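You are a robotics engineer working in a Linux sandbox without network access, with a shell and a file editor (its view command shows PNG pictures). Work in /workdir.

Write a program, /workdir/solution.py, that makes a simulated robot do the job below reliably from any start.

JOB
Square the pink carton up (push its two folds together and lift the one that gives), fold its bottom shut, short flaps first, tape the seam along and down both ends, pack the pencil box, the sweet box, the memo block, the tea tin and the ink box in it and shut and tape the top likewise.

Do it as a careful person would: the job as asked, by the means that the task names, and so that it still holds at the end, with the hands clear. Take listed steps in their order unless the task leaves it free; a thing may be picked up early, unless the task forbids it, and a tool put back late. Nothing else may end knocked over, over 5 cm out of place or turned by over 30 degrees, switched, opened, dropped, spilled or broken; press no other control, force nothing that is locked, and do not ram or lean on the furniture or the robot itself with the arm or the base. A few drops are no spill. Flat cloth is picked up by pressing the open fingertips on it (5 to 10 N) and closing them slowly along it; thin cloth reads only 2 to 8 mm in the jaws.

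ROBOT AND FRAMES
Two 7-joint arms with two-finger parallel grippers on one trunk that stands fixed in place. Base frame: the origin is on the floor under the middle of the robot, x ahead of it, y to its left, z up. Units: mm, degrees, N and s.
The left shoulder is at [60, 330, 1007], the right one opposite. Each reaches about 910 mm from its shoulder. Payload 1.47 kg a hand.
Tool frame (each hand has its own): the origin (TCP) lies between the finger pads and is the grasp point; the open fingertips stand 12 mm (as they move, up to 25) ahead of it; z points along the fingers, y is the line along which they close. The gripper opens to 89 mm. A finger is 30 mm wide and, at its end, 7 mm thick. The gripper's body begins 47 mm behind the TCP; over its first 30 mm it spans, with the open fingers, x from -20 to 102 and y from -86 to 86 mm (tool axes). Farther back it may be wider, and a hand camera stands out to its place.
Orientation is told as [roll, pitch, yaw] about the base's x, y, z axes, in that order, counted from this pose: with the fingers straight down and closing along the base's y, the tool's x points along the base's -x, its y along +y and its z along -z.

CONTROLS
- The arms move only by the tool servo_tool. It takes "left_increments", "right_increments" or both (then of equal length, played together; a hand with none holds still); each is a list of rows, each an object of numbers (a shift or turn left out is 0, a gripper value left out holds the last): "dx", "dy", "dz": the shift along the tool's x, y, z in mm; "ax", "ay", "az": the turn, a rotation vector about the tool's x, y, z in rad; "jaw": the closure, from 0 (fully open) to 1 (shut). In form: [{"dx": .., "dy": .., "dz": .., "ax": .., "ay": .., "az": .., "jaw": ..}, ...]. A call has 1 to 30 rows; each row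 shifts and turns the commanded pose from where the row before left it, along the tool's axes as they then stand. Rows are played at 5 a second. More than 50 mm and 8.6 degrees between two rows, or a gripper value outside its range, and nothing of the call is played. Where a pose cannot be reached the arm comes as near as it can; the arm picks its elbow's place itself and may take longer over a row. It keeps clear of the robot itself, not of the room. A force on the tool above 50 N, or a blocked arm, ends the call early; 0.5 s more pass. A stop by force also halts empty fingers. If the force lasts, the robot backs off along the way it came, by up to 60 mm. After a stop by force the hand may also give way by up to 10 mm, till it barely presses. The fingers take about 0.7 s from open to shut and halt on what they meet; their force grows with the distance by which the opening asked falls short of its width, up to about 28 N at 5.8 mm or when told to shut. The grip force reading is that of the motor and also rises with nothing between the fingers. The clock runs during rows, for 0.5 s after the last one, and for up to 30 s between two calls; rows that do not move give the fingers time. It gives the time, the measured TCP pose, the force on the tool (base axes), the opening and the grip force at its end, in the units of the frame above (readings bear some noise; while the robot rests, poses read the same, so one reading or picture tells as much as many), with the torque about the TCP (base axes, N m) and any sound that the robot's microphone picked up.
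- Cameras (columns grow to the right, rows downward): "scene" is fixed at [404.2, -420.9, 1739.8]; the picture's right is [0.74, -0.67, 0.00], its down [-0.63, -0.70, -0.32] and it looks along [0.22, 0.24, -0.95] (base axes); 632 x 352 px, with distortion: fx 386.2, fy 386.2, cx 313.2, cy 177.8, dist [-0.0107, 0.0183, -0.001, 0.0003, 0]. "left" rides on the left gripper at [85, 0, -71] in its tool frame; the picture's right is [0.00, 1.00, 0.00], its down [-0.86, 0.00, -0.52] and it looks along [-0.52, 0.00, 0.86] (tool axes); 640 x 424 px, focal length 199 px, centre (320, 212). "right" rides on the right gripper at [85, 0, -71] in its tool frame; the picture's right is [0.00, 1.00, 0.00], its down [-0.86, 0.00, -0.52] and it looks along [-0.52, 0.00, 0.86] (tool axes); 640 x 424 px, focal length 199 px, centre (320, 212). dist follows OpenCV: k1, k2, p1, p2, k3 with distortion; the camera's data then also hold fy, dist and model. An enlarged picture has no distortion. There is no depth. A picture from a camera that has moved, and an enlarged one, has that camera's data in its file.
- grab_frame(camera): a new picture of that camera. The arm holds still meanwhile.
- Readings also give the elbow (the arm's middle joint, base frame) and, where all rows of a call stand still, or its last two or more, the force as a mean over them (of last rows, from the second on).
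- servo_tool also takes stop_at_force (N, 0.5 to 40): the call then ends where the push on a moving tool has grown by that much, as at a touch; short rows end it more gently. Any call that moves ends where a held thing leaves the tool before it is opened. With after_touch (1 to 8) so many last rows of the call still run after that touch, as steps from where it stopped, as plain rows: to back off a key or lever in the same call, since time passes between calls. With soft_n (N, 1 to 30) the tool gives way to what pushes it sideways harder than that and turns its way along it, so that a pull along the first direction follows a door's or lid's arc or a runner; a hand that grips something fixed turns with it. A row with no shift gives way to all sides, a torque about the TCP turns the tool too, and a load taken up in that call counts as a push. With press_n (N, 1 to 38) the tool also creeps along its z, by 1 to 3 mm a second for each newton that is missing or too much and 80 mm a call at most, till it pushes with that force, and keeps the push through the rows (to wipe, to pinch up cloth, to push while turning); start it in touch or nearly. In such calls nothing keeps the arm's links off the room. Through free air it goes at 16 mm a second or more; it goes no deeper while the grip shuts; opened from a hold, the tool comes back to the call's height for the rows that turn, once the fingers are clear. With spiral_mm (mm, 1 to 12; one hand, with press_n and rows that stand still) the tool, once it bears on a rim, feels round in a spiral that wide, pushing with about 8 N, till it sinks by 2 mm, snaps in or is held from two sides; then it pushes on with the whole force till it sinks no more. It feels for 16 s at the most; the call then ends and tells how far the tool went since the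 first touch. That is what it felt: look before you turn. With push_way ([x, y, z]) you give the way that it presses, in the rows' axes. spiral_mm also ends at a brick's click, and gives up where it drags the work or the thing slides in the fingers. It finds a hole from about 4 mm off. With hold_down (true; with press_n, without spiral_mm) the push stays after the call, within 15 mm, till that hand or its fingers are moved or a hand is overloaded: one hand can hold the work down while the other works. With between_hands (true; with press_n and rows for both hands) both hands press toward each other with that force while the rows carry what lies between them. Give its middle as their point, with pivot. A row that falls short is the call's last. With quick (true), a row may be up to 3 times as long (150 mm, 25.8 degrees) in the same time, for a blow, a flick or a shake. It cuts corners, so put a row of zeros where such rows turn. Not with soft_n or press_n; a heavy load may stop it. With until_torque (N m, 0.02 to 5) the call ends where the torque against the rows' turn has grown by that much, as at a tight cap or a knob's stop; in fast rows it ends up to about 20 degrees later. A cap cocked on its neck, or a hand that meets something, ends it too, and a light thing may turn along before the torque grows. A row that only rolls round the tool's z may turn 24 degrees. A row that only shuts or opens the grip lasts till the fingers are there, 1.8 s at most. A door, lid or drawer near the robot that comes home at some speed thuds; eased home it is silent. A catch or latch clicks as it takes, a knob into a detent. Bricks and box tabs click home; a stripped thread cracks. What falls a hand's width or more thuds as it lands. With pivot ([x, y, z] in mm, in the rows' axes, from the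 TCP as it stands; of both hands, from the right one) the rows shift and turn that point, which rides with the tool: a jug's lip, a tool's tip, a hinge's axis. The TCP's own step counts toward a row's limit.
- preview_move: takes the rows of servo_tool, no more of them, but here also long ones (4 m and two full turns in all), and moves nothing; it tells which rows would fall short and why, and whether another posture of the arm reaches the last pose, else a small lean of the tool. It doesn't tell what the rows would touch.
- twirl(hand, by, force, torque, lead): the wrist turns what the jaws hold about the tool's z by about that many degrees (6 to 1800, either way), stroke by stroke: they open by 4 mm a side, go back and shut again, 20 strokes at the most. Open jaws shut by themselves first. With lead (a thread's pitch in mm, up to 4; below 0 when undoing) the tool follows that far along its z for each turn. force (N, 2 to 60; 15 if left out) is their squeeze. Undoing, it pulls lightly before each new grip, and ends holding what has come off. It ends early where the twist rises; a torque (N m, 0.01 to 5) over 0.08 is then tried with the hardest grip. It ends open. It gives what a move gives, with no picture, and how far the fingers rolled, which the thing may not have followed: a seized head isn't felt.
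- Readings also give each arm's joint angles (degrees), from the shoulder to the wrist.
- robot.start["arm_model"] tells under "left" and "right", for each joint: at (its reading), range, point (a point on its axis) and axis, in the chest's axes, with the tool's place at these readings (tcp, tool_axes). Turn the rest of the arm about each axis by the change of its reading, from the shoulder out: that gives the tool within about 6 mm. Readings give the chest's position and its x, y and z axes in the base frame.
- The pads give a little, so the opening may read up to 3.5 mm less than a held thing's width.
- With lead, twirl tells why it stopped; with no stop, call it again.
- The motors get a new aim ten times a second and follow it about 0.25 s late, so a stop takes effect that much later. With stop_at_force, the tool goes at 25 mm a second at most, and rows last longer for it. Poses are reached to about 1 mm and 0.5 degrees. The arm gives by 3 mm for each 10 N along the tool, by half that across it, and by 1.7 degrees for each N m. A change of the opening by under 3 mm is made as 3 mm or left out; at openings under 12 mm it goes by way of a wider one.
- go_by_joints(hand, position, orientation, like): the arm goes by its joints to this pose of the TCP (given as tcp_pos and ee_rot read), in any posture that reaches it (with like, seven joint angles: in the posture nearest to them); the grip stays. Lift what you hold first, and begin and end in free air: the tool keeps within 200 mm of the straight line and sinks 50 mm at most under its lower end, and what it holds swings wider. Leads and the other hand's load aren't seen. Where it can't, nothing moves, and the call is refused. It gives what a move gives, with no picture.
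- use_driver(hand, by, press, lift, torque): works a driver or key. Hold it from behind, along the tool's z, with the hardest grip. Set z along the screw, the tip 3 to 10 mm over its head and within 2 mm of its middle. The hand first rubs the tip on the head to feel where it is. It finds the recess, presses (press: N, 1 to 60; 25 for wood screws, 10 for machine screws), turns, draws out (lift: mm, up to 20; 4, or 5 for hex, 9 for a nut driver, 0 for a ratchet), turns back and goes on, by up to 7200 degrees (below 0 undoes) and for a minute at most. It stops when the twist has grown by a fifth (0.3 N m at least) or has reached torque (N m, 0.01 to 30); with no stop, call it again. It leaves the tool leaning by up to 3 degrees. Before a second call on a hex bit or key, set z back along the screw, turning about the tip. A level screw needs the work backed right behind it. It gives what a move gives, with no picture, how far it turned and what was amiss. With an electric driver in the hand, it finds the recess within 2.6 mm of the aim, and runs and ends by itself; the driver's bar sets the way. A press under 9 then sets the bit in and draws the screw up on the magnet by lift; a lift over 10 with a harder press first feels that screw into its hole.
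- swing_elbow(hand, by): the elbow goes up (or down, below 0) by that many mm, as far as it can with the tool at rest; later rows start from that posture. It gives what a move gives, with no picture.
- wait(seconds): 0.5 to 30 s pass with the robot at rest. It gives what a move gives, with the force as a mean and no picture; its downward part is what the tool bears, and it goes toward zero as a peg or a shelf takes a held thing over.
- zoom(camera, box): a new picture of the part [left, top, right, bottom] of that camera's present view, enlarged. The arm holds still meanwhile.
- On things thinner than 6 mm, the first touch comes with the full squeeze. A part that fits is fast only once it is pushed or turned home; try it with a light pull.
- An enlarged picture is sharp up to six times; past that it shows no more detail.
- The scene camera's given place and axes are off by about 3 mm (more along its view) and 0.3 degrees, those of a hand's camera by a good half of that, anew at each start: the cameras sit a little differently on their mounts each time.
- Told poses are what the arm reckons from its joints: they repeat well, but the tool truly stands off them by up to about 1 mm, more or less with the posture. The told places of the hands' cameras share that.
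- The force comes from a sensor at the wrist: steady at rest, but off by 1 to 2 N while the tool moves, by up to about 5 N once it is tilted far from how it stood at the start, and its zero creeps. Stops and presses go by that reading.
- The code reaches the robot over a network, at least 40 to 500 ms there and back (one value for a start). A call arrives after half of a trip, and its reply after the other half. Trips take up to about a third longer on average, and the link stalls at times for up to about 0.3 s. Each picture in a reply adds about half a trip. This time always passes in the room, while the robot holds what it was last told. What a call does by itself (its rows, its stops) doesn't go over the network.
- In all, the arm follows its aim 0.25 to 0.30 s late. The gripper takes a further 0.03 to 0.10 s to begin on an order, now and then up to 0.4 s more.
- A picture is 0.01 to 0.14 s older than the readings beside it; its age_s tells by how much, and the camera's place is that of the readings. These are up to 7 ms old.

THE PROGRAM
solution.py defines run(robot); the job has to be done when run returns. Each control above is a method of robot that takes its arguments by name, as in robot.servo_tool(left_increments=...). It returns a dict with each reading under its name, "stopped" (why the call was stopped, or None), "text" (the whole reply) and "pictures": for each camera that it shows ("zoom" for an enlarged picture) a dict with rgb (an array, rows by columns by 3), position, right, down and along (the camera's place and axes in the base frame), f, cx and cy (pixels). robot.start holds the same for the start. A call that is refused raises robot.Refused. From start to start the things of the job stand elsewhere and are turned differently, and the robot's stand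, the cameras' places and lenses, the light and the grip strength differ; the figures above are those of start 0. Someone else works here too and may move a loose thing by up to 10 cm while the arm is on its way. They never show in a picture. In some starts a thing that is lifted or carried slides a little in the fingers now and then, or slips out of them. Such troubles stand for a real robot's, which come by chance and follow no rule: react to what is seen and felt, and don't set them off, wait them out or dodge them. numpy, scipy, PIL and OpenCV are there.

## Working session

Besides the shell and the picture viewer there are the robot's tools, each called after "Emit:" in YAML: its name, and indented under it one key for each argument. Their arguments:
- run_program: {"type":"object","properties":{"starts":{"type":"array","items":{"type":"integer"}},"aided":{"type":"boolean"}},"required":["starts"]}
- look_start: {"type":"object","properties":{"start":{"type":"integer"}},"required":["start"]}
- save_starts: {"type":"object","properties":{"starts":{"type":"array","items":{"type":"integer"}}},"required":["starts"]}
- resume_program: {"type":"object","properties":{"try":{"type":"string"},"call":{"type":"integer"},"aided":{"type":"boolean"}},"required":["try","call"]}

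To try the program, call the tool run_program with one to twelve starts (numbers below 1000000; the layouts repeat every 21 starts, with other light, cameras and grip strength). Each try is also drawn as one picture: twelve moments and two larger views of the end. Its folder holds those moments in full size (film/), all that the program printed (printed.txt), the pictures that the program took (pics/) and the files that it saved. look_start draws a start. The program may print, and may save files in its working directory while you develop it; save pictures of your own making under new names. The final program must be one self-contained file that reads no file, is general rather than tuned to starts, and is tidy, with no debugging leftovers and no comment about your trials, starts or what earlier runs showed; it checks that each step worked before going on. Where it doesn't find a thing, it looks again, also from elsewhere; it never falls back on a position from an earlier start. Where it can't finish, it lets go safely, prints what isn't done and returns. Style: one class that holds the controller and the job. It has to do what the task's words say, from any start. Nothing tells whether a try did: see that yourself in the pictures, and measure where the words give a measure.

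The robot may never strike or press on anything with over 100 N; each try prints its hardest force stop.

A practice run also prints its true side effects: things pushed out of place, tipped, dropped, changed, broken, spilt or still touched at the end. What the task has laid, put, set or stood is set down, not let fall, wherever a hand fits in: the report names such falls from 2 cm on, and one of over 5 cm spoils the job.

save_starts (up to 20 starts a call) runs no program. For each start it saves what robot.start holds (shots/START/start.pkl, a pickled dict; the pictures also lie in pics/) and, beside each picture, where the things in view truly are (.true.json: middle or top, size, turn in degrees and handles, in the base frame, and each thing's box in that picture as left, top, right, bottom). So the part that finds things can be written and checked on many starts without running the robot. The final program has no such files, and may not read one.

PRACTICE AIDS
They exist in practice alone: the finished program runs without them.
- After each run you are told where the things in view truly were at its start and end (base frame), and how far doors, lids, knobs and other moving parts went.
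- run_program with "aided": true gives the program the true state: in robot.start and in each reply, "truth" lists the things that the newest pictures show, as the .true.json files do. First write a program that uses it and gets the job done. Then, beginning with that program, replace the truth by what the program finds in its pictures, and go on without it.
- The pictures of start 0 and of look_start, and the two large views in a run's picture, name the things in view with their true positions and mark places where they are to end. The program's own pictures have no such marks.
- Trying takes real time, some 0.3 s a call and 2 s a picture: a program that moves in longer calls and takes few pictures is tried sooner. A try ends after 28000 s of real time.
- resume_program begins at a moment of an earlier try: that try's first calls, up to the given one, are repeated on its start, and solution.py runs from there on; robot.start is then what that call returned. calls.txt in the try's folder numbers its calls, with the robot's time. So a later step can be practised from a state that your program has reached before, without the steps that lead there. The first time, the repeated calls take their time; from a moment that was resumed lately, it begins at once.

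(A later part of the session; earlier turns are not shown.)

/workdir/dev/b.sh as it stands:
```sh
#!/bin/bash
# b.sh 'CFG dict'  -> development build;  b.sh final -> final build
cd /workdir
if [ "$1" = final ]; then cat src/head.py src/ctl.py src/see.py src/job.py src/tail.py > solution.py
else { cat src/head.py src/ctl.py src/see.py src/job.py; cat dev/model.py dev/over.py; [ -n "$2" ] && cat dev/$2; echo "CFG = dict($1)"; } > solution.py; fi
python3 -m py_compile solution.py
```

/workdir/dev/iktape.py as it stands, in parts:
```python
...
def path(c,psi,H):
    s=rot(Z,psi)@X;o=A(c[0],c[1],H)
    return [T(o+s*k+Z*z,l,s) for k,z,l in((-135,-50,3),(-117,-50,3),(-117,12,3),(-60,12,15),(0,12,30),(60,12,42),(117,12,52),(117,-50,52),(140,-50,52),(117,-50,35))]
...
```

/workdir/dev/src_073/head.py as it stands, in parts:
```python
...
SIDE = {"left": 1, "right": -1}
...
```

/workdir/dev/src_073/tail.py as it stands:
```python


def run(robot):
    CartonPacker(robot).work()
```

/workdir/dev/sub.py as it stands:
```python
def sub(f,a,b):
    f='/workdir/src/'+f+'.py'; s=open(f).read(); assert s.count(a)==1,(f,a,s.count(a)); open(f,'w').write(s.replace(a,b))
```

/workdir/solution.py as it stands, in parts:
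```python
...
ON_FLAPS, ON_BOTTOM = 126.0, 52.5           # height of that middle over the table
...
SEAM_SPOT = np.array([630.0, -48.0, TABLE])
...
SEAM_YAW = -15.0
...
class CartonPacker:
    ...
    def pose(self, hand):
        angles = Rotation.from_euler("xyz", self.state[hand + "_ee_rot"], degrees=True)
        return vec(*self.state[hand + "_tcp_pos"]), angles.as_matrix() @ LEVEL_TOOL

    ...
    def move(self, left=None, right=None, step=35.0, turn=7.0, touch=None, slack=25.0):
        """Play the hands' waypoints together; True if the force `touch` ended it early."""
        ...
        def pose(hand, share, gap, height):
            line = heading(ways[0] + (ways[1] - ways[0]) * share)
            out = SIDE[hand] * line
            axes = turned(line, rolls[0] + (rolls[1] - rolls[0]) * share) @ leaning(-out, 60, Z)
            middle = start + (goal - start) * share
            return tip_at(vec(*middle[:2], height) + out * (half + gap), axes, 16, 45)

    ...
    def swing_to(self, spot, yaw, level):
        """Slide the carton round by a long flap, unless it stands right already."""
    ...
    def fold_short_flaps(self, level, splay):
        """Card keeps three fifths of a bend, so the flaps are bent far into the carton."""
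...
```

```bash
cd /workdir && python3 - <<'E'
import sys; sys.path.insert(0,'dev')
from sub import sub
sub('job',"""            self.move(**{hand: [pose(hand, 75), pose(hand, 90), pose(hand, 90, -8)] for hand in hands}, step=8)

        self.swing_to(SEAM_SPOT, SEAM_YAW, level)
""","""            self.move(**{hand: [pose(hand, 75), pose(hand, 90), pose(hand, 90, -8)]
                         for hand in hands}, step=8)

        if self.flap_blocked and level == ON_FLAPS:
            self.fold_short_flaps(level, splay)
        self.swing_to(SEAM_SPOT, SEAM_YAW, level)
""")
E
dev/b.sh final && awk 'length>110{print FILENAME": "FNR}' solution.py; rm -rf dev/src_073; cp -r src dev/src_073
```

```text
(no output)
```

Emit:
run_program:
  starts: [1023,1024,1025,1026,1027,1028,1029,1030,1031,1032,1033,1034]

```text
start 1023: the program ran to its end; ended at 1342 s after 643 calls; force stops 0; side effects: none; picture: runs/073_start1023/film.png
truly, at the start (base frame, mm): pink carton middle [564.0, -296.0, 742.0], turned -82.0 degrees; pencil box middle [815.0, -149.0, 751.0], turned 115.0 degrees; pink carton inside top [520.0, -302.0, 818.0], turned -82.0 degrees; sweet box middle [716.0, -104.0, 753.0], turned -70.0 degrees; memo block middle [861.0, 7.0, 755.0], turned 94.0 degrees; tea tin middle [581.0, -112.0, 759.0], turned 163.0 degrees; ink box middle [724.0, 21.0, 760.0], turned 44.0 degrees; pink carton left bottom flap middle [476.0, -278.0, 748.0], turned to 0.0 degrees (shut 90.0, open 0.0); pink carton front bottom flap middle [476.0, -309.0, 742.0], turned to 0.0 degrees (shut 90.0, open 0.0); pink carton back bottom flap middle [498.0, -457.0, 751.0], turned to 0.0 degrees (shut 90.0, open 0.0); pink carton left wall middle [560.0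, -266.0, 748.0], turned to 2.0 degrees (shut 90.0, open 0.0); pink carton back wall middle [586.0, -444.0, 751.0], turned to 178.0 degrees (shut 90.0, open 0.0); pink carton left top flap middle [644.0, -254.0, 748.0], turned to 0.0 degrees (shut 90.0, open 0.0); pink carton front top flap middle [652.0, -283.0, 742.0], turned to 0.0 degrees (shut 90.0, open 0.0); pink carton back top flap middle [674.0, -432.0, 751.0], turned to 0.0 degrees (shut 90.0, open 0.0)
truly, at the end (base frame, mm): pink carton middle [607.0, -124.0, 792.0], turned 164.0 degrees; pencil box middle [613.0, -92.0, 758.0], turned 171.0 degrees; pink carton inside top [628.0, -50.0, 748.0], turned 164.0 degrees; sweet box middle [566.0, 3.0, 760.0], turned -105.0 degrees; memo block middle [712.0, -34.0, 762.0], turned -16.0 degrees; tea tin middle [639.0, -13.0, 762.0], turned -174.0 degrees; ink box middle [616.0, -91.0, 789.0], turned -18.0 degrees
truly, parts that move: pink carton left bottom flap turns from 90 (shut) to 0 (open) degrees: 0 at the start, 0 to 146.5 on the way, 89.7 at the end; pink carton front bottom flap turns from 90 (shut) to 0 (open) degrees: 0 at the start, 0 to 90.5 on the way, 90 at the end; pink carton back bottom flap turns from 90 (shut) to 0 (open) degrees: 0 at the start, 0 to 90.4 on the way, 90 at the end; pink carton left wall turns from 90 (shut) to 0 (open) degrees: 2 at the start, 2 to 135 on the way, 91.2 at the end; pink carton back wall turns from 90 (shut) to 0 (open) degrees: 178 at the start, 45 to 178 on the way, 88.8 at the end; pink carton left top flap turns from 90 (shut) to 0 (open) degrees: 0 at the start, 0 to 143.4 on the way, 90 at the end; pink carton front top flap turns from 90 (shut) to 0 (open) degrees: 0 at the start, -72.7 to 90.3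 on the way, 90.2 at the end; pink carton back top flap turns from 90 (shut) to 0 (open) degrees: 0 at the start, -75 to 90.3 on the way, 90.3 at the end
Attempt 1 to pack the ink box failed: the ink box was missed

start 1024: the program ran to its end; ended at 2239 s after 1115 calls; force stops 0; side effects: none; picture: runs/073_start1024/film.png
truly, at the start (base frame, mm): pink carton middle [655.0, -215.0, 742.0], turned -98.0 degrees; pencil box middle [525.0, 28.0, 751.0], turned -69.0 degrees; pink carton inside top [611.0, -209.0, 818.0], turned -98.0 degrees; sweet box middle [615.0, 192.0, 753.0], turned -103.0 degrees; memo block middle [864.0, 60.0, 755.0], turned -154.0 degrees; tea tin middle [844.0, 156.0, 759.0], turned -157.0 degrees; ink box middle [762.0, 31.0, 760.0], turned -179.0 degrees; pink carton front bottom flap middle [567.0, -203.0, 742.0], turned to 0.0 degrees (shut 90.0, open 0.0); pink carton left bottom flap middle [575.0, -174.0, 748.0], turned to 0.0 degrees (shut 90.0, open 0.0); pink carton back bottom flap middle [547.0, -352.0, 751.0], turned to 0.0 degrees (shut 90.0, open 0.0); pink carton left wall middle [659.0, -185.0, 748.0], turned to 2.0 degrees (shut 90.0, open 0.0); pink carton back wall middle [635.0, -364.0, 751.0], turned to 178.0 degrees (shut 90.0, open 0.0); tea strainer middle [700.0, 883.0, 765.0], turned -90.0 degrees; pink carton left top flap middle [744.0, -197.0, 748.0], turned to 0.0 degrees (shut 90.0, open 0.0)
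truly, at the end (base frame, mm): pink carton middle [613.0, -120.0, 792.0], turned 165.0 degrees; pencil box middle [611.0, -82.0, 758.0], turned -16.0 degrees; sweet box middle [645.0, -12.0, 756.0], turned 74.0 degrees; memo block middle [649.0, -3.0, 784.0], turned 73.0 degrees; tea tin middle [644.0, -4.0, 818.0], turned 11.0 degrees; ink box middle [619.0, -88.0, 789.0], turned 164.0 degrees
truly, parts that move: pink carton front bottom flap turns from 90 (shut) to 0 (open) degrees: 0 at the start, 0 to 90.6 on the way, 90 at the end; pink carton left bottom flap turns from 90 (shut) to 0 (open) degrees: 0 at the start, 0 to 149.6 on the way, 89.7 at the end; pink carton back bottom flap turns from 90 (shut) to 0 (open) degrees: 0 at the start, 0 to 90.5 on the way, 90 at the end; pink carton left wall turns from 90 (shut) to 0 (open) degrees: 2 at the start, 2 to 135 on the way, 90.4 at the end; pink carton back wall turns from 90 (shut) to 0 (open) degrees: 178 at the start, 45 to 178 on the way, 89.6 at the end; pink carton left top flap turns from 90 (shut) to 0 (open) degrees: 0 at the start, 0 to 147 on the way, 90 at the end; pink carton back top flap turns from 90 (shut) to 0 (open) degrees: 0 at the start, -75.1 to 90.3 on the way, 90.3 at the end; pink carton front top flap turns from 90 (shut) to 0 (open) degrees: 0 at the start, -72.6 to 90.3 on the way, 90.2 at the end
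Attempt 1 to move the goods aside failed: the ink box was missed
Attempt 1 to pack the sweet box failed: something is in the way
Attempt 2 to pack the sweet box failed: something is in the way
Attempt 3 to pack the sweet box failed: something is in the way
Attempt 4 to pack the sweet box failed: something is in the way
Attempt 5 to pack the sweet box failed: something is in the way
Attempt 1 to push the sweet box aside failed: the sweet box did not slide all the way
Attempt 2 to push the sweet box aside failed: the sweet box did not slide all the way
Attempt 3 to push the sweet box aside failed: the sweet box did not slide all the way
Attempt 1 to pack the memo block failed: something is in the way
Attempt 2 to pack the memo block failed: something is in the way
Attempt 1 to push the memo block aside failed: the memo block did not slide all the way
Attempt 2 to push the memo block aside failed: the memo block did not slide all the way
Attempt 3 to push the memo block aside failed: the memo block did not slide all the way
Attempt 1 to pack the tea tin failed: something is in the way
Attempt 2 to pack the tea tin failed: something is in the way

start 1025: the program ran to its end; ended at 1227 s after 565 calls; force stops 0; side effects: none; picture: runs/073_start1025/film.png
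truly, at the start (base frame, mm): pencil box middle [747.0, 117.0, 751.0], turned -172.0 degrees; pink carton inside top [610.0, -160.0, 818.0], turned -93.0 degrees; sweet box middle [617.0, 95.0, 753.0], turned 87.0 degrees; memo block middle [735.0, 35.0, 755.0], turned 48.0 degrees; tea tin middle [539.0, -7.0, 759.0], turned 4.0 degrees; ink box middle [650.0, 185.0, 760.0], turned 94.0 degrees; pink carton back bottom flap middle [558.0, -307.0, 751.0], turned to 0.0 degrees (shut 90.0, open 0.0); pink carton front bottom flap middle [566.0, -157.0, 742.0], turned to 0.0 degrees (shut 90.0, open 0.0); pink carton left bottom flap middle [571.0, -128.0, 748.0], turned to 0.0 degrees (shut 90.0, open 0.0); pink carton back wall middle [647.0, -311.0, 751.0], turned to 178.0 degrees (shut 90.0, open 0.0); pink carton left wall middle [656.0, -132.0, 748.0], turned to 2.0 degrees (shut 90.0, open 0.0)
truly, at the end (base frame, mm): pink carton middle [613.0, -120.0, 792.0], turned 164.0 degrees; pencil box middle [616.0, -90.0, 758.0], turned 169.0 degrees; pink carton inside top [634.0, -46.0, 748.0], turned 164.0 degrees; sweet box middle [572.0, 8.0, 760.0], turned -108.0 degrees; memo block middle [717.0, -26.0, 762.0], turned 74.0 degrees; tea tin middle [645.0, -8.0, 762.0], turned -50.0 degrees; ink box middle [623.0, -89.0, 789.0], turned -17.0 degrees
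truly, parts that move: pink carton back bottom flap turns from 90 (shut) to 0 (open) degrees: 0 at the start, 0 to 90.4 on the way, 90 at the end; pink carton front bottom flap turns from 90 (shut) to 0 (open) degrees: 0 at the start, 0 to 90.4 on the way, 90 at the end; pink carton left bottom flap turns from 90 (shut) to 0 (open) degrees: 0 at the start, 0 to 153.1 on the way, 89.7 at the end; pink carton back wall turns from 90 (shut) to 0 (open) degrees: 178 at the start, 45 to 178 on the way, 89.1 at the end; pink carton left wall turns from 90 (shut) to 0 (open) degrees: 2 at the start, 2 to 135 on the way, 90.9 at the end; pink carton back top flap turns from 90 (shut) to 0 (open) degrees: 0 at the start, -77.6 to 90.3 on the way, 90.3 at the end; pink carton left top flap turns from 90 (shut) to 0 (open) degrees: 0 at the start, -0.1 to 143.5 on the way, 90 at the end; pink carton front top flap turns from 90 (shut) to 0 (open) degrees: 0 at the start, -73.4 to 90.3 on the way, 90.2 at the end

start 1026: the program ran to its end; ended at 1281 s after 589 calls; force stops 0; side effects: none; picture: runs/073_start1026/film.png
truly, at the start (base frame, mm): pencil box middle [782.0, 88.0, 751.0], turned 102.0 degrees; pink carton inside top [614.0, -250.0, 818.0], turned -83.0 degrees; sweet box middle [543.0, 123.0, 753.0], turned -153.0 degrees; memo block middle [705.0, -63.0, 755.0], turned -16.0 degrees; tea tin middle [666.0, 173.0, 759.0], turned 174.0 degrees; ink box middle [657.0, 21.0, 760.0], turned -163.0 degrees; pink carton left bottom flap middle [570.0, -225.0, 748.0], turned to 0.0 degrees (shut 90.0, open 0.0); pink carton front bottom flap middle [570.0, -256.0, 742.0], turned to 0.0 degrees (shut 90.0, open 0.0); tea strainer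 middle [700.0, 833.0, 765.0], turned -90.0 degrees; pink carton back bottom flap middle [590.0, -404.0, 751.0], turned to 0.0 degrees (shut 90.0, open 0.0); blossom tea flask middle [780.0, 833.0, 804.0], turned -90.0 degrees; pink carton left wall middle [655.0, -214.0, 748.0], turned to 2.0 degrees (shut 90.0, open 0.0)
truly, at the end (base frame, mm): pink carton middle [609.0, -120.0, 792.0], turned 164.0 degrees; pencil box middle [611.0, -89.0, 758.0], turned 166.0 degrees; pink carton inside top [631.0, -46.0, 748.0], turned 164.0 degrees; sweet box middle [567.0, 9.0, 760.0], turned 72.0 degrees; memo block middle [712.0, -28.0, 762.0], turned -16.0 degrees; tea tin middle [639.0, -8.0, 762.0], turned 97.0 degrees; ink box middle [615.0, -88.0, 789.0], turned 162.0 degrees
truly, parts that move: pink carton left bottom flap turns from 90 (shut) to 0 (open) degrees: 0 at the start, 0 to 150.3 on the way, 89.7 at the end; pink carton front bottom flap turns from 90 (shut) to 0 (open) degrees: 0 at the start, 0 to 90.3 on the way, 90 at the end; pink carton back bottom flap turns from 90 (shut) to 0 (open) degrees: 0 at the start, 0 to 90.3 on the way, 90 at the end; pink carton left wall turns from 90 (shut) to 0 (open) degrees: 2 at the start, 2 to 135 on the way, 91.1 at the end; pink carton back wall turns from 90 (shut) to 0 (open) degrees: 178 at the start, 45 to 178 on the way, 88.9 at the end; pink carton left top flap turns from 90 (shut) to 0 (open) degrees: 0 at the start, 0 to 143.5 on the way, 90 at the end; pink carton front top flap turns from 90 (shut) to 0 (open) degrees: 0 at the start, -72.6 to 90.3 on the way, 90.2 at the end; pink carton back top flap turns from 90 (shut) to 0 (open) degrees: 0 at the start, -74.8 to 90.3 on the way, 90.3 at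 the end
Attempt 1 to move the goods aside failed: the sweet box was missed

start 1027: the program ran to its end; ended at 1647 s after 719 calls; force stops 0; side effects: none; picture: runs/073_start1027/film.png
truly, at the start (base frame, mm): pink carton middle [610.0, -232.0, 742.0], turned -79.0 degrees; pencil box middle [857.0, 121.0, 751.0], turned 159.0 degrees; pink carton inside top [567.0, -241.0, 818.0], turned -79.0 degrees; sweet box middle [535.0, -33.0, 753.0], turned 104.0 degrees; memo block middle [639.0, -33.0, 755.0], turned 56.0 degrees; tea tin middle [624.0, 86.0, 759.0], turned 170.0 degrees; ink box middle [781.0, -140.0, 760.0], turned 38.0 degrees; pink carton back bottom flap middle [553.0, -397.0, 751.0], turned to 0.0 degrees (shut 90.0, open 0.0); pink carton front bottom flap middle [523.0, -250.0, 742.0], turned to 0.0 degrees (shut 90.0, open 0.0); pink carton left bottom flap middle [521.0, -220.0, 748.0], turned to 0.0 degrees (shut 90.0, open 0.0); pink carton back wall middle [640.0, -379.0, 751.0], turned to 178.0 degrees (shut 90.0, open 0.0); pink carton left wall middle [604.0, -203.0, 748.0], turned to 2.0 degrees (shut 90.0, open 0.0); pink carton back top flap middle [727.0, -362.0, 751.0], turned to 0.0 degrees (shut 90.0, open 0.0); pink carton left top flap middle [688.0, -186.0, 748.0], turned to 0.0 degrees (shut 90.0, open 0.0); pink carton front top flap middle [697.0, -215.0, 742.0], turned to 0.0 degrees (shut 90.0, open 0.0)
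truly, at the end (base frame, mm): pink carton middle [611.0, -117.0, 792.0], turned 164.0 degrees; pencil box middle [610.0, -80.0, 758.0], turned 165.0 degrees; pink carton inside top [632.0, -43.0, 748.0], turned 164.0 degrees; sweet box middle [565.0, 14.0, 760.0], turned 75.0 degrees; memo block middle [711.0, -23.0, 762.0], turned -15.0 degrees; tea tin middle [640.0, -6.0, 762.0], turned 81.0 degrees; ink box middle [616.0, -85.0, 789.0], turned 72.0 degrees
truly, parts that move: pink carton back bottom flap turns from 90 (shut) to 0 (open) degrees: 0 at the start, 0 to 90.3 on the way, 90 at the end; pink carton front bottom flap turns from 90 (shut) to 0 (open) degrees: 0 at the start, 0 to 90.3 on the way, 90 at the end; pink carton left bottom flap turns from 90 (shut) to 0 (open) degrees: 0 at the start, 0 to 149.6 on the way, 89.7 at the end; pink carton back wall turns from 90 (shut) to 0 (open) degrees: 178 at the start, 45 to 178 on the way, 88.8 at the end; pink carton left wall turns from 90 (shut) to 0 (open) degrees: 2 at the start, 2 to 135 on the way, 91.2 at the end; pink carton back top flap turns from 90 (shut) to 0 (open) degrees: 0 at the start, -76.4 to 90.3 on the way, 90.3 at the end; pink carton left top flap turns from 90 (shut) to 0 (open) degrees: 0 at the start, 0 to 143.5 on the way, 90 at the end; pink carton front top flap turns from 90 (shut) to 0 (open) degrees: 0 at the start, -73.3 to 90.3 on the way, 90.2 at the end
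Attempt 1 to move the goods aside failed: the pencil box was missed
Attempt 1 to pack the tea tin failed: a held thing slipped out
Attempt 2 to pack the tea tin failed: a held thing slipped out
Attempt 1 to tape the top failed: a held thing slipped out

start 1028: the program ran to its end; ended at 1487 s after 599 calls; force stops 0; side effects: none; picture: runs/073_start1028/film.png
truly, at the start (base frame, mm): pencil box middle [844.0, 98.0, 751.0], turned 56.0 degrees; pink carton inside top [595.0, -183.0, 818.0], turned -67.0 degrees; sweet box middle [694.0, 215.0, 753.0], turned 14.0 degrees; memo block middle [562.0, 175.0, 755.0], turned -114.0 degrees; tea tin middle [625.0, 80.0, 759.0], turned 139.0 degrees; ink box middle [845.0, 203.0, 760.0], turned 76.0 degrees; pink carton front bottom flap middle [554.0, -201.0, 742.0], turned to 0.0 degrees (shut 90.0, open 0.0); pink carton back bottom flap middle [613.0, -338.0, 751.0], turned to 0.0 degrees (shut 90.0, open 0.0); pink carton left bottom flap middle [546.0, -171.0, 748.0], turned to 0.0 degrees (shut 90.0, open 0.0); pink carton back wall middle [695.0, -304.0, 751.0], turned to 178.0 degrees (shut 90.0, open 0.0); pink carton left wall middle [624.0, -138.0, 748.0], turned to 2.0 degrees (shut 90.0, open 0.0); pink carton left top flap middle [702.0, -105.0, 748.0], turned to 0.0 degrees (shut 90.0, open 0.0); pink carton front top flap middle [718.0, -131.0, 742.0], turned to 0.0 degrees (shut 90.0, open 0.0); pink carton back top flap middle [777.0, -269.0, 751.0], turned to 0.0 degrees (shut 90.0, open 0.0); blue tape gun middle [674.0, -552.0, 769.0], turned -13.0 degrees; leaflet middle [950.0, -194.0, 873.0], turned -91.0 degrees
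truly, at the end (base frame, mm): pink carton middle [608.0, -122.0, 792.0], turned 164.0 degrees; pencil box middle [615.0, -87.0, 758.0], turned -8.0 degrees; sweet box middle [566.0, 8.0, 760.0], turned -106.0 degrees; memo block middle [710.0, -32.0, 762.0], turned 165.0 degrees; tea tin middle [639.0, -13.0, 762.0], turned 151.0 degrees; ink box middle [617.0, -89.0, 789.0], turned 71.0 degrees
truly, parts that move: pink carton front bottom flap turns from 90 (shut) to 0 (open) degrees: 0 at the start, 0 to 90.3 on the way, 90 at the end; pink carton back bottom flap turns from 90 (shut) to 0 (open) degrees: 0 at the start, 0 to 90.3 on the way, 90 at the end; pink carton left bottom flap turns from 90 (shut) to 0 (open) degrees: 0 at the start, 0 to 150.2 on the way, 89.7 at the end; pink carton back wall turns from 90 (shut) to 0 (open) degrees: 178 at the start, 45 to 178 on the way, 88.3 at the end; pink carton left wall turns from 90 (shut) to 0 (open) degrees: 2 at the start, 2 to 135 on the way, 91.7 at the end; pink carton left top flap turns from 90 (shut) to 0 (open) degrees: 0 at the start, 0 to 143.5 on the way, 90 at the end; pink carton front top flap turns from 90 (shut) to 0 (open) degrees: 0 at the start, -69.2 to 90.3 on the way, 90.2 at the end; pink carton back top flap turns from 90 (shut) to 0 (open) degrees: 0 at the start, -71.6 to 90.3 on the way, 90.3 at the end

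start 1029: the program ran to its end; ended at 1342 s after 604 calls; force stops 0; side effects: none; picture: runs/073_start1029/film.png
truly, at the start (base frame, mm): pink carton middle [647.0, -247.0, 742.0], turned -104.0 degrees; pencil box middle [791.0, -51.0, 751.0], turned -111.0 degrees; pink carton inside top [604.0, -235.0, 818.0], turned -104.0 degrees; sweet box middle [639.0, 101.0, 753.0], turned 53.0 degrees; memo block middle [803.0, 141.0, 755.0], turned -12.0 degrees; tea tin middle [575.0, -3.0, 759.0], turned 157.0 degrees; ink box middle [678.0, -31.0, 760.0], turned 94.0 degrees; pink carton back bottom flap middle [524.0, -370.0, 751.0], turned to 0.0 degrees (shut 90.0, open 0.0); pink carton front bottom flap middle [561.0, -224.0, 742.0], turned to 0.0 degrees (shut 90.0, open 0.0); pink carton left bottom flap middle [573.0, -196.0, 748.0], turned to 0.0 degrees (shut 90.0, open 0.0); pink carton back wall middle [610.0, -392.0, 751.0], turned to 178.0 degrees (shut 90.0, open 0.0); pink carton left wall middle [655.0, -217.0, 748.0], turned to 2.0 degrees (shut 90.0, open 0.0); pink carton back top flap middle [696.0, -414.0, 751.0], turned to 0.0 degrees (shut 90.0, open 0.0); pink carton front top flap middle [733.0, -269.0, 742.0], turned to 0.0 degrees (shut 90.0, open 0.0); pink carton left top flap middle [737.0, -239.0, 748.0], turned to 0.0 degrees (shut 90.0, open 0.0)
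truly, at the end (base frame, mm): pink carton middle [609.0, -122.0, 792.0], turned 163.0 degrees; pencil box middle [612.0, -89.0, 758.0], turned 168.0 degrees; pink carton inside top [631.0, -49.0, 748.0], turned 163.0 degrees; sweet box middle [568.0, 1.0, 760.0], turned -106.0 degrees; memo block middle [713.0, -35.0, 762.0], turned -17.0 degrees; tea tin middle [641.0, -16.0, 762.0], turned 132.0 degrees; ink box middle [618.0, -92.0, 789.0], turned 72.0 degrees
truly, parts that move: pink carton back bottom flap turns from 90 (shut) to 0 (open) degrees: 0 at the start, 0 to 90.4 on the way, 90 at the end; pink carton front bottom flap turns from 90 (shut) to 0 (open) degrees: 0 at the start, 0 to 90.4 on the way, 90 at the end; pink carton left bottom flap turns from 90 (shut) to 0 (open) degrees: 0 at the start, 0 to 147.4 on the way, 89.7 at the end; pink carton back wall turns from 90 (shut) to 0 (open) degrees: 178 at the start, 45 to 178 on the way, 89 at the end; pink carton left wall turns from 90 (shut) to 0 (open) degrees: 2 at the start, 2 to 135 on the way, 91 at the end; pink carton back top flap turns from 90 (shut) to 0 (open) degrees: 0 at the start, -72.5 to 90.3 on the way, 90.3 at the end; pink carton front top flap turns from 90 (shut) to 0 (open) degrees: 0 at the start, -70.4 to 90.3 on the way, 90.2 at the end; pink carton left top flap turns from 90 (shut) to 0 (open) degrees: 0 at the start, 0 to 143.5 on the way, 90 at the end

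start 1030: the program ran to its end; ended at 1282 s after 567 calls; force stops 0; side effects: none; picture: runs/073_start1030/film.png
truly, at the start (base frame, mm): pencil box middle [791.0, 21.0, 751.0], turned -71.0 degrees; pink carton inside top [671.0, -212.0, 818.0], turned -104.0 degrees; sweet box middle [642.0, 127.0, 753.0], turned 161.0 degrees; memo block middle [680.0, -34.0, 755.0], turned -134.0 degrees; tea tin middle [548.0, -8.0, 759.0], turned 79.0 degrees; ink box middle [731.0, 161.0, 760.0], turned 53.0 degrees; pink carton front bottom flap middle [628.0, -201.0, 742.0], turned to 0.0 degrees (shut 90.0, open 0.0); pink carton back bottom flap middle [592.0, -347.0, 751.0], turned to 0.0 degrees (shut 90.0, open 0.0); pink carton left bottom flap middle [639.0, -173.0, 748.0], turned to 0.0 degrees (shut 90.0, open 0.0); tea strainer middle [700.0, 883.0, 765.0], turned -90.0 degrees; pink carton left wall middle [722.0, -193.0, 748.0], turned to 2.0 degrees (shut 90.0, open 0.0); pink carton back wall middle [678.0, -368.0, 751.0], turned to 178.0 degrees (shut 90.0, open 0.0); blossom tea flask middle [780.0, 883.0, 804.0], turned -90.0 degrees
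truly, at the end (base frame, mm): pink carton middle [614.0, -126.0, 792.0], turned 165.0 degrees; pencil box middle [615.0, -96.0, 758.0], turned -9.0 degrees; sweet box middle [568.0, -3.0, 760.0], turned 76.0 degrees; memo block middle [714.0, -32.0, 762.0], turned 167.0 degrees; ink box middle [621.0, -95.0, 789.0], turned 76.0 degrees
truly, parts that move: pink carton front bottom flap turns from 90 (shut) to 0 (open) degrees: 0 at the start, 0 to 90.4 on the way, 90 at the end; pink carton back bottom flap turns from 90 (shut) to 0 (open) degrees: 0 at the start, 0 to 90.4 on the way, 90 at the end; pink carton left bottom flap turns from 90 (shut) to 0 (open) degrees: 0 at the start, 0 to 149.9 on the way, 89.7 at the end; pink carton left wall turns from 90 (shut) to 0 (open) degrees: 2 at the start, 2 to 135 on the way, 89.6 at the end; pink carton back wall turns from 90 (shut) to 0 (open) degrees: 178 at the start, 45 to 178 on the way, 90.4 at the end; pink carton left top flap turns from 90 (shut) to 0 (open) degrees: 0 at the start, 0 to 143.5 on the way, 90 at the end; pink carton front top flap turns from 90 (shut) to 0 (open) degrees: 0 at the start, -75.6 to 90.3 on the way, 90.2 at the end; pink carton back top flap turns from 90 (shut) to 0 (open) degrees: 0 at the start, -76.1 to 90.3 on the way, 90.3 at the end

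start 1031: the program ran to its end; ended at 1392 s after 610 calls; force stops 0; side effects: none; picture: runs/073_start1031/film.png
truly, at the start (base frame, mm): pink carton middle [630.0, -36.0, 742.0], turned -84.0 degrees; pencil box middle [842.0, 185.0, 751.0], turned 14.0 degrees; pink carton inside top [586.0, -41.0, 818.0], turned -84.0 degrees; sweet box middle [531.0, 186.0, 753.0], turned 8.0 degrees; memo block middle [824.0, 79.0, 755.0], turned -78.0 degrees; tea tin middle [704.0, 294.0, 759.0], turned -9.0 degrees; ink box middle [801.0, 277.0, 760.0], turned -114.0 degrees; pink carton back bottom flap middle [558.0, -195.0, 751.0], turned to 0.0 degrees (shut 90.0, open 0.0); pink carton front bottom flap middle [542.0, -46.0, 742.0], turned to 0.0 degrees (shut 90.0, open 0.0); pink carton back wall middle [647.0, -185.0, 751.0], turned to 178.0 degrees (shut 90.0, open 0.0); pink carton left bottom flap middle [543.0, -16.0, 748.0], turned to 0.0 degrees (shut 90.0, open 0.0); pink carton left wall middle [627.0, -6.0, 748.0], turned to 2.0 degrees (shut 90.0, open 0.0); pink carton back top flap middle [735.0, -176.0, 751.0], turned to 0.0 degrees (shut 90.0, open 0.0); pink carton front top flap middle [719.0, -27.0, 742.0], turned to 0.0 degrees (shut 90.0, open 0.0); pink carton left top flap middle [711.0, 3.0, 748.0], turned to 0.0 degrees (shut 90.0, open 0.0); blue tape gun middle [689.0, -463.0, 769.0], turned 5.0 degrees
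truly, at the end (base frame, mm): pink carton middle [611.0, -122.0, 792.0], turned 165.0 degrees; pencil box middle [615.0, -85.0, 758.0], turned -9.0 degrees; pink carton inside top [630.0, -48.0, 748.0], turned 165.0 degrees; sweet box middle [564.0, 2.0, 760.0], turned -104.0 degrees; memo block middle [711.0, -27.0, 762.0], turned -104.0 degrees; tea tin middle [635.0, -10.0, 762.0], turned 12.0 degrees
truly, parts that move: pink carton back bottom flap turns from 90 (shut) to 0 (open) degrees: 0 at the start, 0 to 90.4 on the way, 90 at the end; pink carton front bottom flap turns from 90 (shut) to 0 (open) degrees: 0 at the start, 0 to 90.5 on the way, 90 at the end; pink carton back wall turns from 90 (shut) to 0 (open) degrees: 178 at the start, 45 to 178 on the way, 89.8 at the end; pink carton left bottom flap turns from 90 (shut) to 0 (open) degrees: 0 at the start, 0 to 151.8 on the way, 89.7 at the end; pink carton left wall turns from 90 (shut) to 0 (open) degrees: 2 at the start, 2 to 135 on the way, 90.2 at the end; pink carton back top flap turns from 90 (shut) to 0 (open) degrees: 0 at the start, -72.1 to 90.3 on the way, 90.3 at the end; pink carton front top flap turns from 90 (shut) to 0 (open) degrees: 0 at the start, -74.6 to 90.3 on the way, 90.2 at the end; pink carton left top flap turns from 90 (shut) to 0 (open) degrees: 0 at the start, 0 to 143.4 on the way, 90 at the end
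Attempt 1 to tape the bottom failed: the tape gun has slid

start 1032: the program ran to its end; ended at 1256 s after 570 calls; force stops 0; side effects: none; picture: runs/073_start1032/film.png
truly, at the start (base frame, mm): pencil box middle [878.0, 153.0, 751.0], turned -119.0 degrees; pink carton inside top [672.0, -134.0, 818.0], turned -119.0 degrees; sweet box middle [631.0, 204.0, 753.0], turned -17.0 degrees; memo block middle [663.0, 45.0, 755.0], turned -126.0 degrees; tea tin middle [729.0, 253.0, 759.0], turned -3.0 degrees; ink box middle [556.0, 25.0, 760.0], turned 36.0 degrees; pink carton back bottom flap middle [561.0, -244.0, 751.0], turned to 0.0 degrees (shut 90.0, open 0.0); pink carton right bottom flap middle [550.0, -272.0, 744.0], turned to -0.0 degrees (shut 90.0, open 0.0); pink carton front bottom flap middle [633.0, -113.0, 742.0], turned to 0.0 degrees (shut 90.0, open 0.0); pink carton back wall middle [639.0, -287.0, 751.0], turned to 178.0 degrees (shut 90.0, open 0.0); pink carton left bottom flap middle [651.0, -88.0, 748.0], turned to 0.0 degrees (shut 90.0, open 0.0); pink carton left wall middle [726.0, -129.0, 748.0], turned to 2.0 degrees (shut 90.0, open 0.0); pink carton back top flap middle [717.0, -330.0, 751.0], turned to 0.0 degrees (shut 90.0, open 0.0)
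truly, at the end (base frame, mm): pink carton middle [608.0, -124.0, 792.0], turned 163.0 degrees; pencil box middle [616.0, -86.0, 758.0], turned 166.0 degrees; pink carton inside top [630.0, -50.0, 748.0], turned 163.0 degrees; sweet box middle [566.0, 3.0, 760.0], turned -106.0 degrees; memo block middle [711.0, -35.0, 762.0], turned 164.0 degrees; tea tin middle [639.0, -13.0, 762.0], turned -61.0 degrees; ink box middle [616.0, -91.0, 789.0], turned -18.0 degrees
truly, parts that move: pink carton back bottom flap turns from 90 (shut) to 0 (open) degrees: 0 at the start, 0 to 90.4 on the way, 90 at the end; pink carton right bottom flap turns from 90 (shut) to 0 (open) degrees: -0 at the start, -0 to 153.5 on the way, 89.7 at the end; pink carton front bottom flap turns from 90 (shut) to 0 (open) degrees: 0 at the start, 0 to 90.4 on the way, 90 at the end; pink carton back wall turns from 90 (shut) to 0 (open) degrees: 178 at the start, 45 to 178 on the way, 88.8 at the end; pink carton left bottom flap turns from 90 (shut) to 0 (open) degrees: 0 at the start, 0 to 149.6 on the way, 89.7 at the end; pink carton left wall turns from 90 (shut) to 0 (open) degrees: 2 at the start, 2 to 135 on the way, 91.2 at the end; pink carton back top flap turns from 90 (shut) to 0 (open) degrees: 0 at the start, -75.7 to 90.3 on the way, 90.3 at the end; pink carton front top flap turns from 90 (shut) to 0 (open) degrees: 0 at the start, -75.5 to 90.3 on the way, 90.2 at the end

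start 1033: the program ran to its end; ended at 1902 s after 988 calls; force stops 0; side effects: parcel pencils broken; picture: runs/073_start1033/film.png
truly, at the start (base frame, mm): pink carton middle [612.0, -244.0, 742.0], turned -73.0 degrees; pencil box middle [815.0, 47.0, 751.0], turned 132.0 degrees; pink carton inside top [569.0, -257.0, 818.0], turned -73.0 degrees; sweet box middle [548.0, -63.0, 753.0], turned 64.0 degrees; memo block middle [565.0, 42.0, 755.0], turned -56.0 degrees; tea tin middle [656.0, -22.0, 759.0], turned 12.0 degrees; ink box middle [602.0, 139.0, 760.0], turned 81.0 degrees; pink carton left bottom flap middle [522.0, -239.0, 748.0], turned to 0.0 degrees (shut 90.0, open 0.0); pink carton front bottom flap middle [527.0, -269.0, 742.0], turned to 0.0 degrees (shut 90.0, open 0.0); pink carton left wall middle [603.0, -215.0, 748.0], turned to 2.0 degrees (shut 90.0, open 0.0); pink carton back bottom flap middle [570.0, -413.0, 751.0], turned to 0.0 degrees (shut 90.0, open 0.0); pink carton back wall middle [655.0, -387.0, 751.0], turned to 178.0 degrees (shut 90.0, open 0.0); pink carton left top flap middle [685.0, -191.0, 748.0], turned to 0.0 degrees (shut 90.0, open 0.0); pink carton front top flap middle [697.0, -218.0, 742.0], turned to 0.0 degrees (shut 90.0, open 0.0)
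truly, at the end (base frame, mm): pink carton middle [606.0, -125.0, 792.0], turned 163.0 degrees; pencil box middle [613.0, -92.0, 758.0], turned 168.0 degrees; pink carton inside top [629.0, -52.0, 748.0], turned 163.0 degrees; sweet box middle [566.0, 5.0, 760.0], turned -107.0 degrees; memo block middle [711.0, -35.0, 762.0], turned -105.0 degrees; tea tin middle [642.0, -15.0, 762.0], turned -29.0 degrees; ink box middle [617.0, -92.0, 789.0], turned 70.0 degrees; blue tape gun middle [589.0, -439.0, 769.0], turned -13.0 degrees
truly, parts that move: pink carton left bottom flap turns from 90 (shut) to 0 (open) degrees: 0 at the start, 0 to 149.5 on the way, 89.7 at the end; pink carton front bottom flap turns from 90 (shut) to 0 (open) degrees: 0 at the start, 0 to 90.4 on the way, 90 at the end; pink carton left wall turns from 90 (shut) to 0 (open) degrees: 2 at the start, 2 to 135 on the way, 91.5 at the end; pink carton back bottom flap turns from 90 (shut) to 0 (open) degrees: 0 at the start, 0 to 90.3 on the way, 90 at the end; pink carton back wall turns from 90 (shut) to 0 (open) degrees: 178 at the start, 45 to 178 on the way, 88.5 at the end; pink carton left top flap turns from 90 (shut) to 0 (open) degrees: 0 at the start, 0 to 143.5 on the way, 90 at the end; pink carton front top flap turns from 90 (shut) to 0 (open) degrees: 0 at the start, -70.4 to 90.3 on the way, 90.3 at the end; pink carton back top flap turns from 90 (shut) to 0 (open) degrees: 0 at the start, -73.8 to 90.3 on the way, 90.3 at the end
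Attempt 1 to tape the top failed: a held thing slipped out
Attempt 2 to tape the top failed: the tape gun does not lie handy
Attempt 3 to tape the top failed: the tape gun does not lie handy
Attempt 4 to tape the top failed: the tape gun does not lie handy
Attempt 5 to tape the top failed: the tape gun does not lie handy
Attempt 6 to tape the top failed: the tape gun does not lie handy
Attempt 7 to tape the top failed: the tape gun does not lie handy
Attempt 8 to tape the top failed: the tape gun does not lie handy

start 1034: the program ran to its end; ended at 1522 s after 670 calls; force stops 0; side effects: none; picture: runs/073_start1034/film.png
truly, at the start (base frame, mm): pencil box middle [823.0, 70.0, 751.0], turned -22.0 degrees; pink carton inside top [619.0, -125.0, 818.0], turned -98.0 degrees; sweet box middle [894.0, 170.0, 753.0], turned -131.0 degrees; memo block middle [646.0, 22.0, 755.0], turned -178.0 degrees; tea tin middle [589.0, 110.0, 759.0], turned 145.0 degrees; ink box middle [687.0, 217.0, 760.0], turned 55.0 degrees; pink carton back bottom flap middle [554.0, -268.0, 751.0], turned to 0.0 degrees (shut 90.0, open 0.0); pink carton front bottom flap middle [575.0, -119.0, 742.0], turned to 0.0 degrees (shut 90.0, open 0.0); pink carton left bottom flap middle [583.0, -90.0, 748.0], turned to 0.0 degrees (shut 90.0, open 0.0); pink carton back wall middle [641.0, -280.0, 751.0], turned to 178.0 degrees (shut 90.0, open 0.0); pink carton left wall middle [667.0, -102.0, 748.0], turned to 2.0 degrees (shut 90.0, open 0.0); pink carton back top flap middle [729.0, -293.0, 751.0], turned to 0.0 degrees (shut 90.0, open 0.0); pink carton front top flap middle [751.0, -144.0, 742.0], turned to 0.0 degrees (shut 90.0, open 0.0); pink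 carton left top flap middle [751.0, -114.0, 748.0], turned to 0.0 degrees (shut 90.0, open 0.0)
truly, at the end (base frame, mm): pink carton middle [612.0, -123.0, 792.0], turned 165.0 degrees; pencil box middle [615.0, -89.0, 758.0], turned -8.0 degrees; pink carton inside top [631.0, -49.0, 748.0], turned 165.0 degrees; sweet box middle [565.0, 0.0, 760.0], turned 76.0 degrees; memo block middle [714.0, -30.0, 762.0], turned 77.0 degrees; tea tin middle [638.0, -13.0, 762.0], turned 142.0 degrees; ink box middle [617.0, -90.0, 789.0], turned 76.0 degrees
truly, parts that move: pink carton back bottom flap turns from 90 (shut) to 0 (open) degrees: 0 at the start, 0 to 90.4 on the way, 90 at the end; pink carton front bottom flap turns from 90 (shut) to 0 (open) degrees: 0 at the start, 0 to 90.5 on the way, 90 at the end; pink carton left bottom flap turns from 90 (shut) to 0 (open) degrees: 0 at the start, 0 to 157.5 on the way, 89.7 at the end; pink carton back wall turns from 90 (shut) to 0 (open) degrees: 178 at the start, 45 to 178 on the way, 90.6 at the end; pink carton left wall turns from 90 (shut) to 0 (open) degrees: 2 at the start, 2 to 135 on the way, 89.4 at the end; pink carton back top flap turns from 90 (shut) to 0 (open) degrees: 0 at the start, -72.2 to 90.3 on the way, 90.3 at the end; pink carton front top flap turns from 90 (shut) to 0 (open) degrees: 0 at the start, -71.1 to 90.3 on the way, 90.2 at the end; pink carton left top flap turns from 90 (shut) to 0 (open) degrees: 0 at the start, 0 to 143.5 on the way, 90 at the end
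Attempt 1 to tape the bottom failed: the tape gun has slid
Attempt 1 to pack the memo block failed: a held thing slipped out
Attempt 1 to pack the tea tin failed: a held thing slipped out
```

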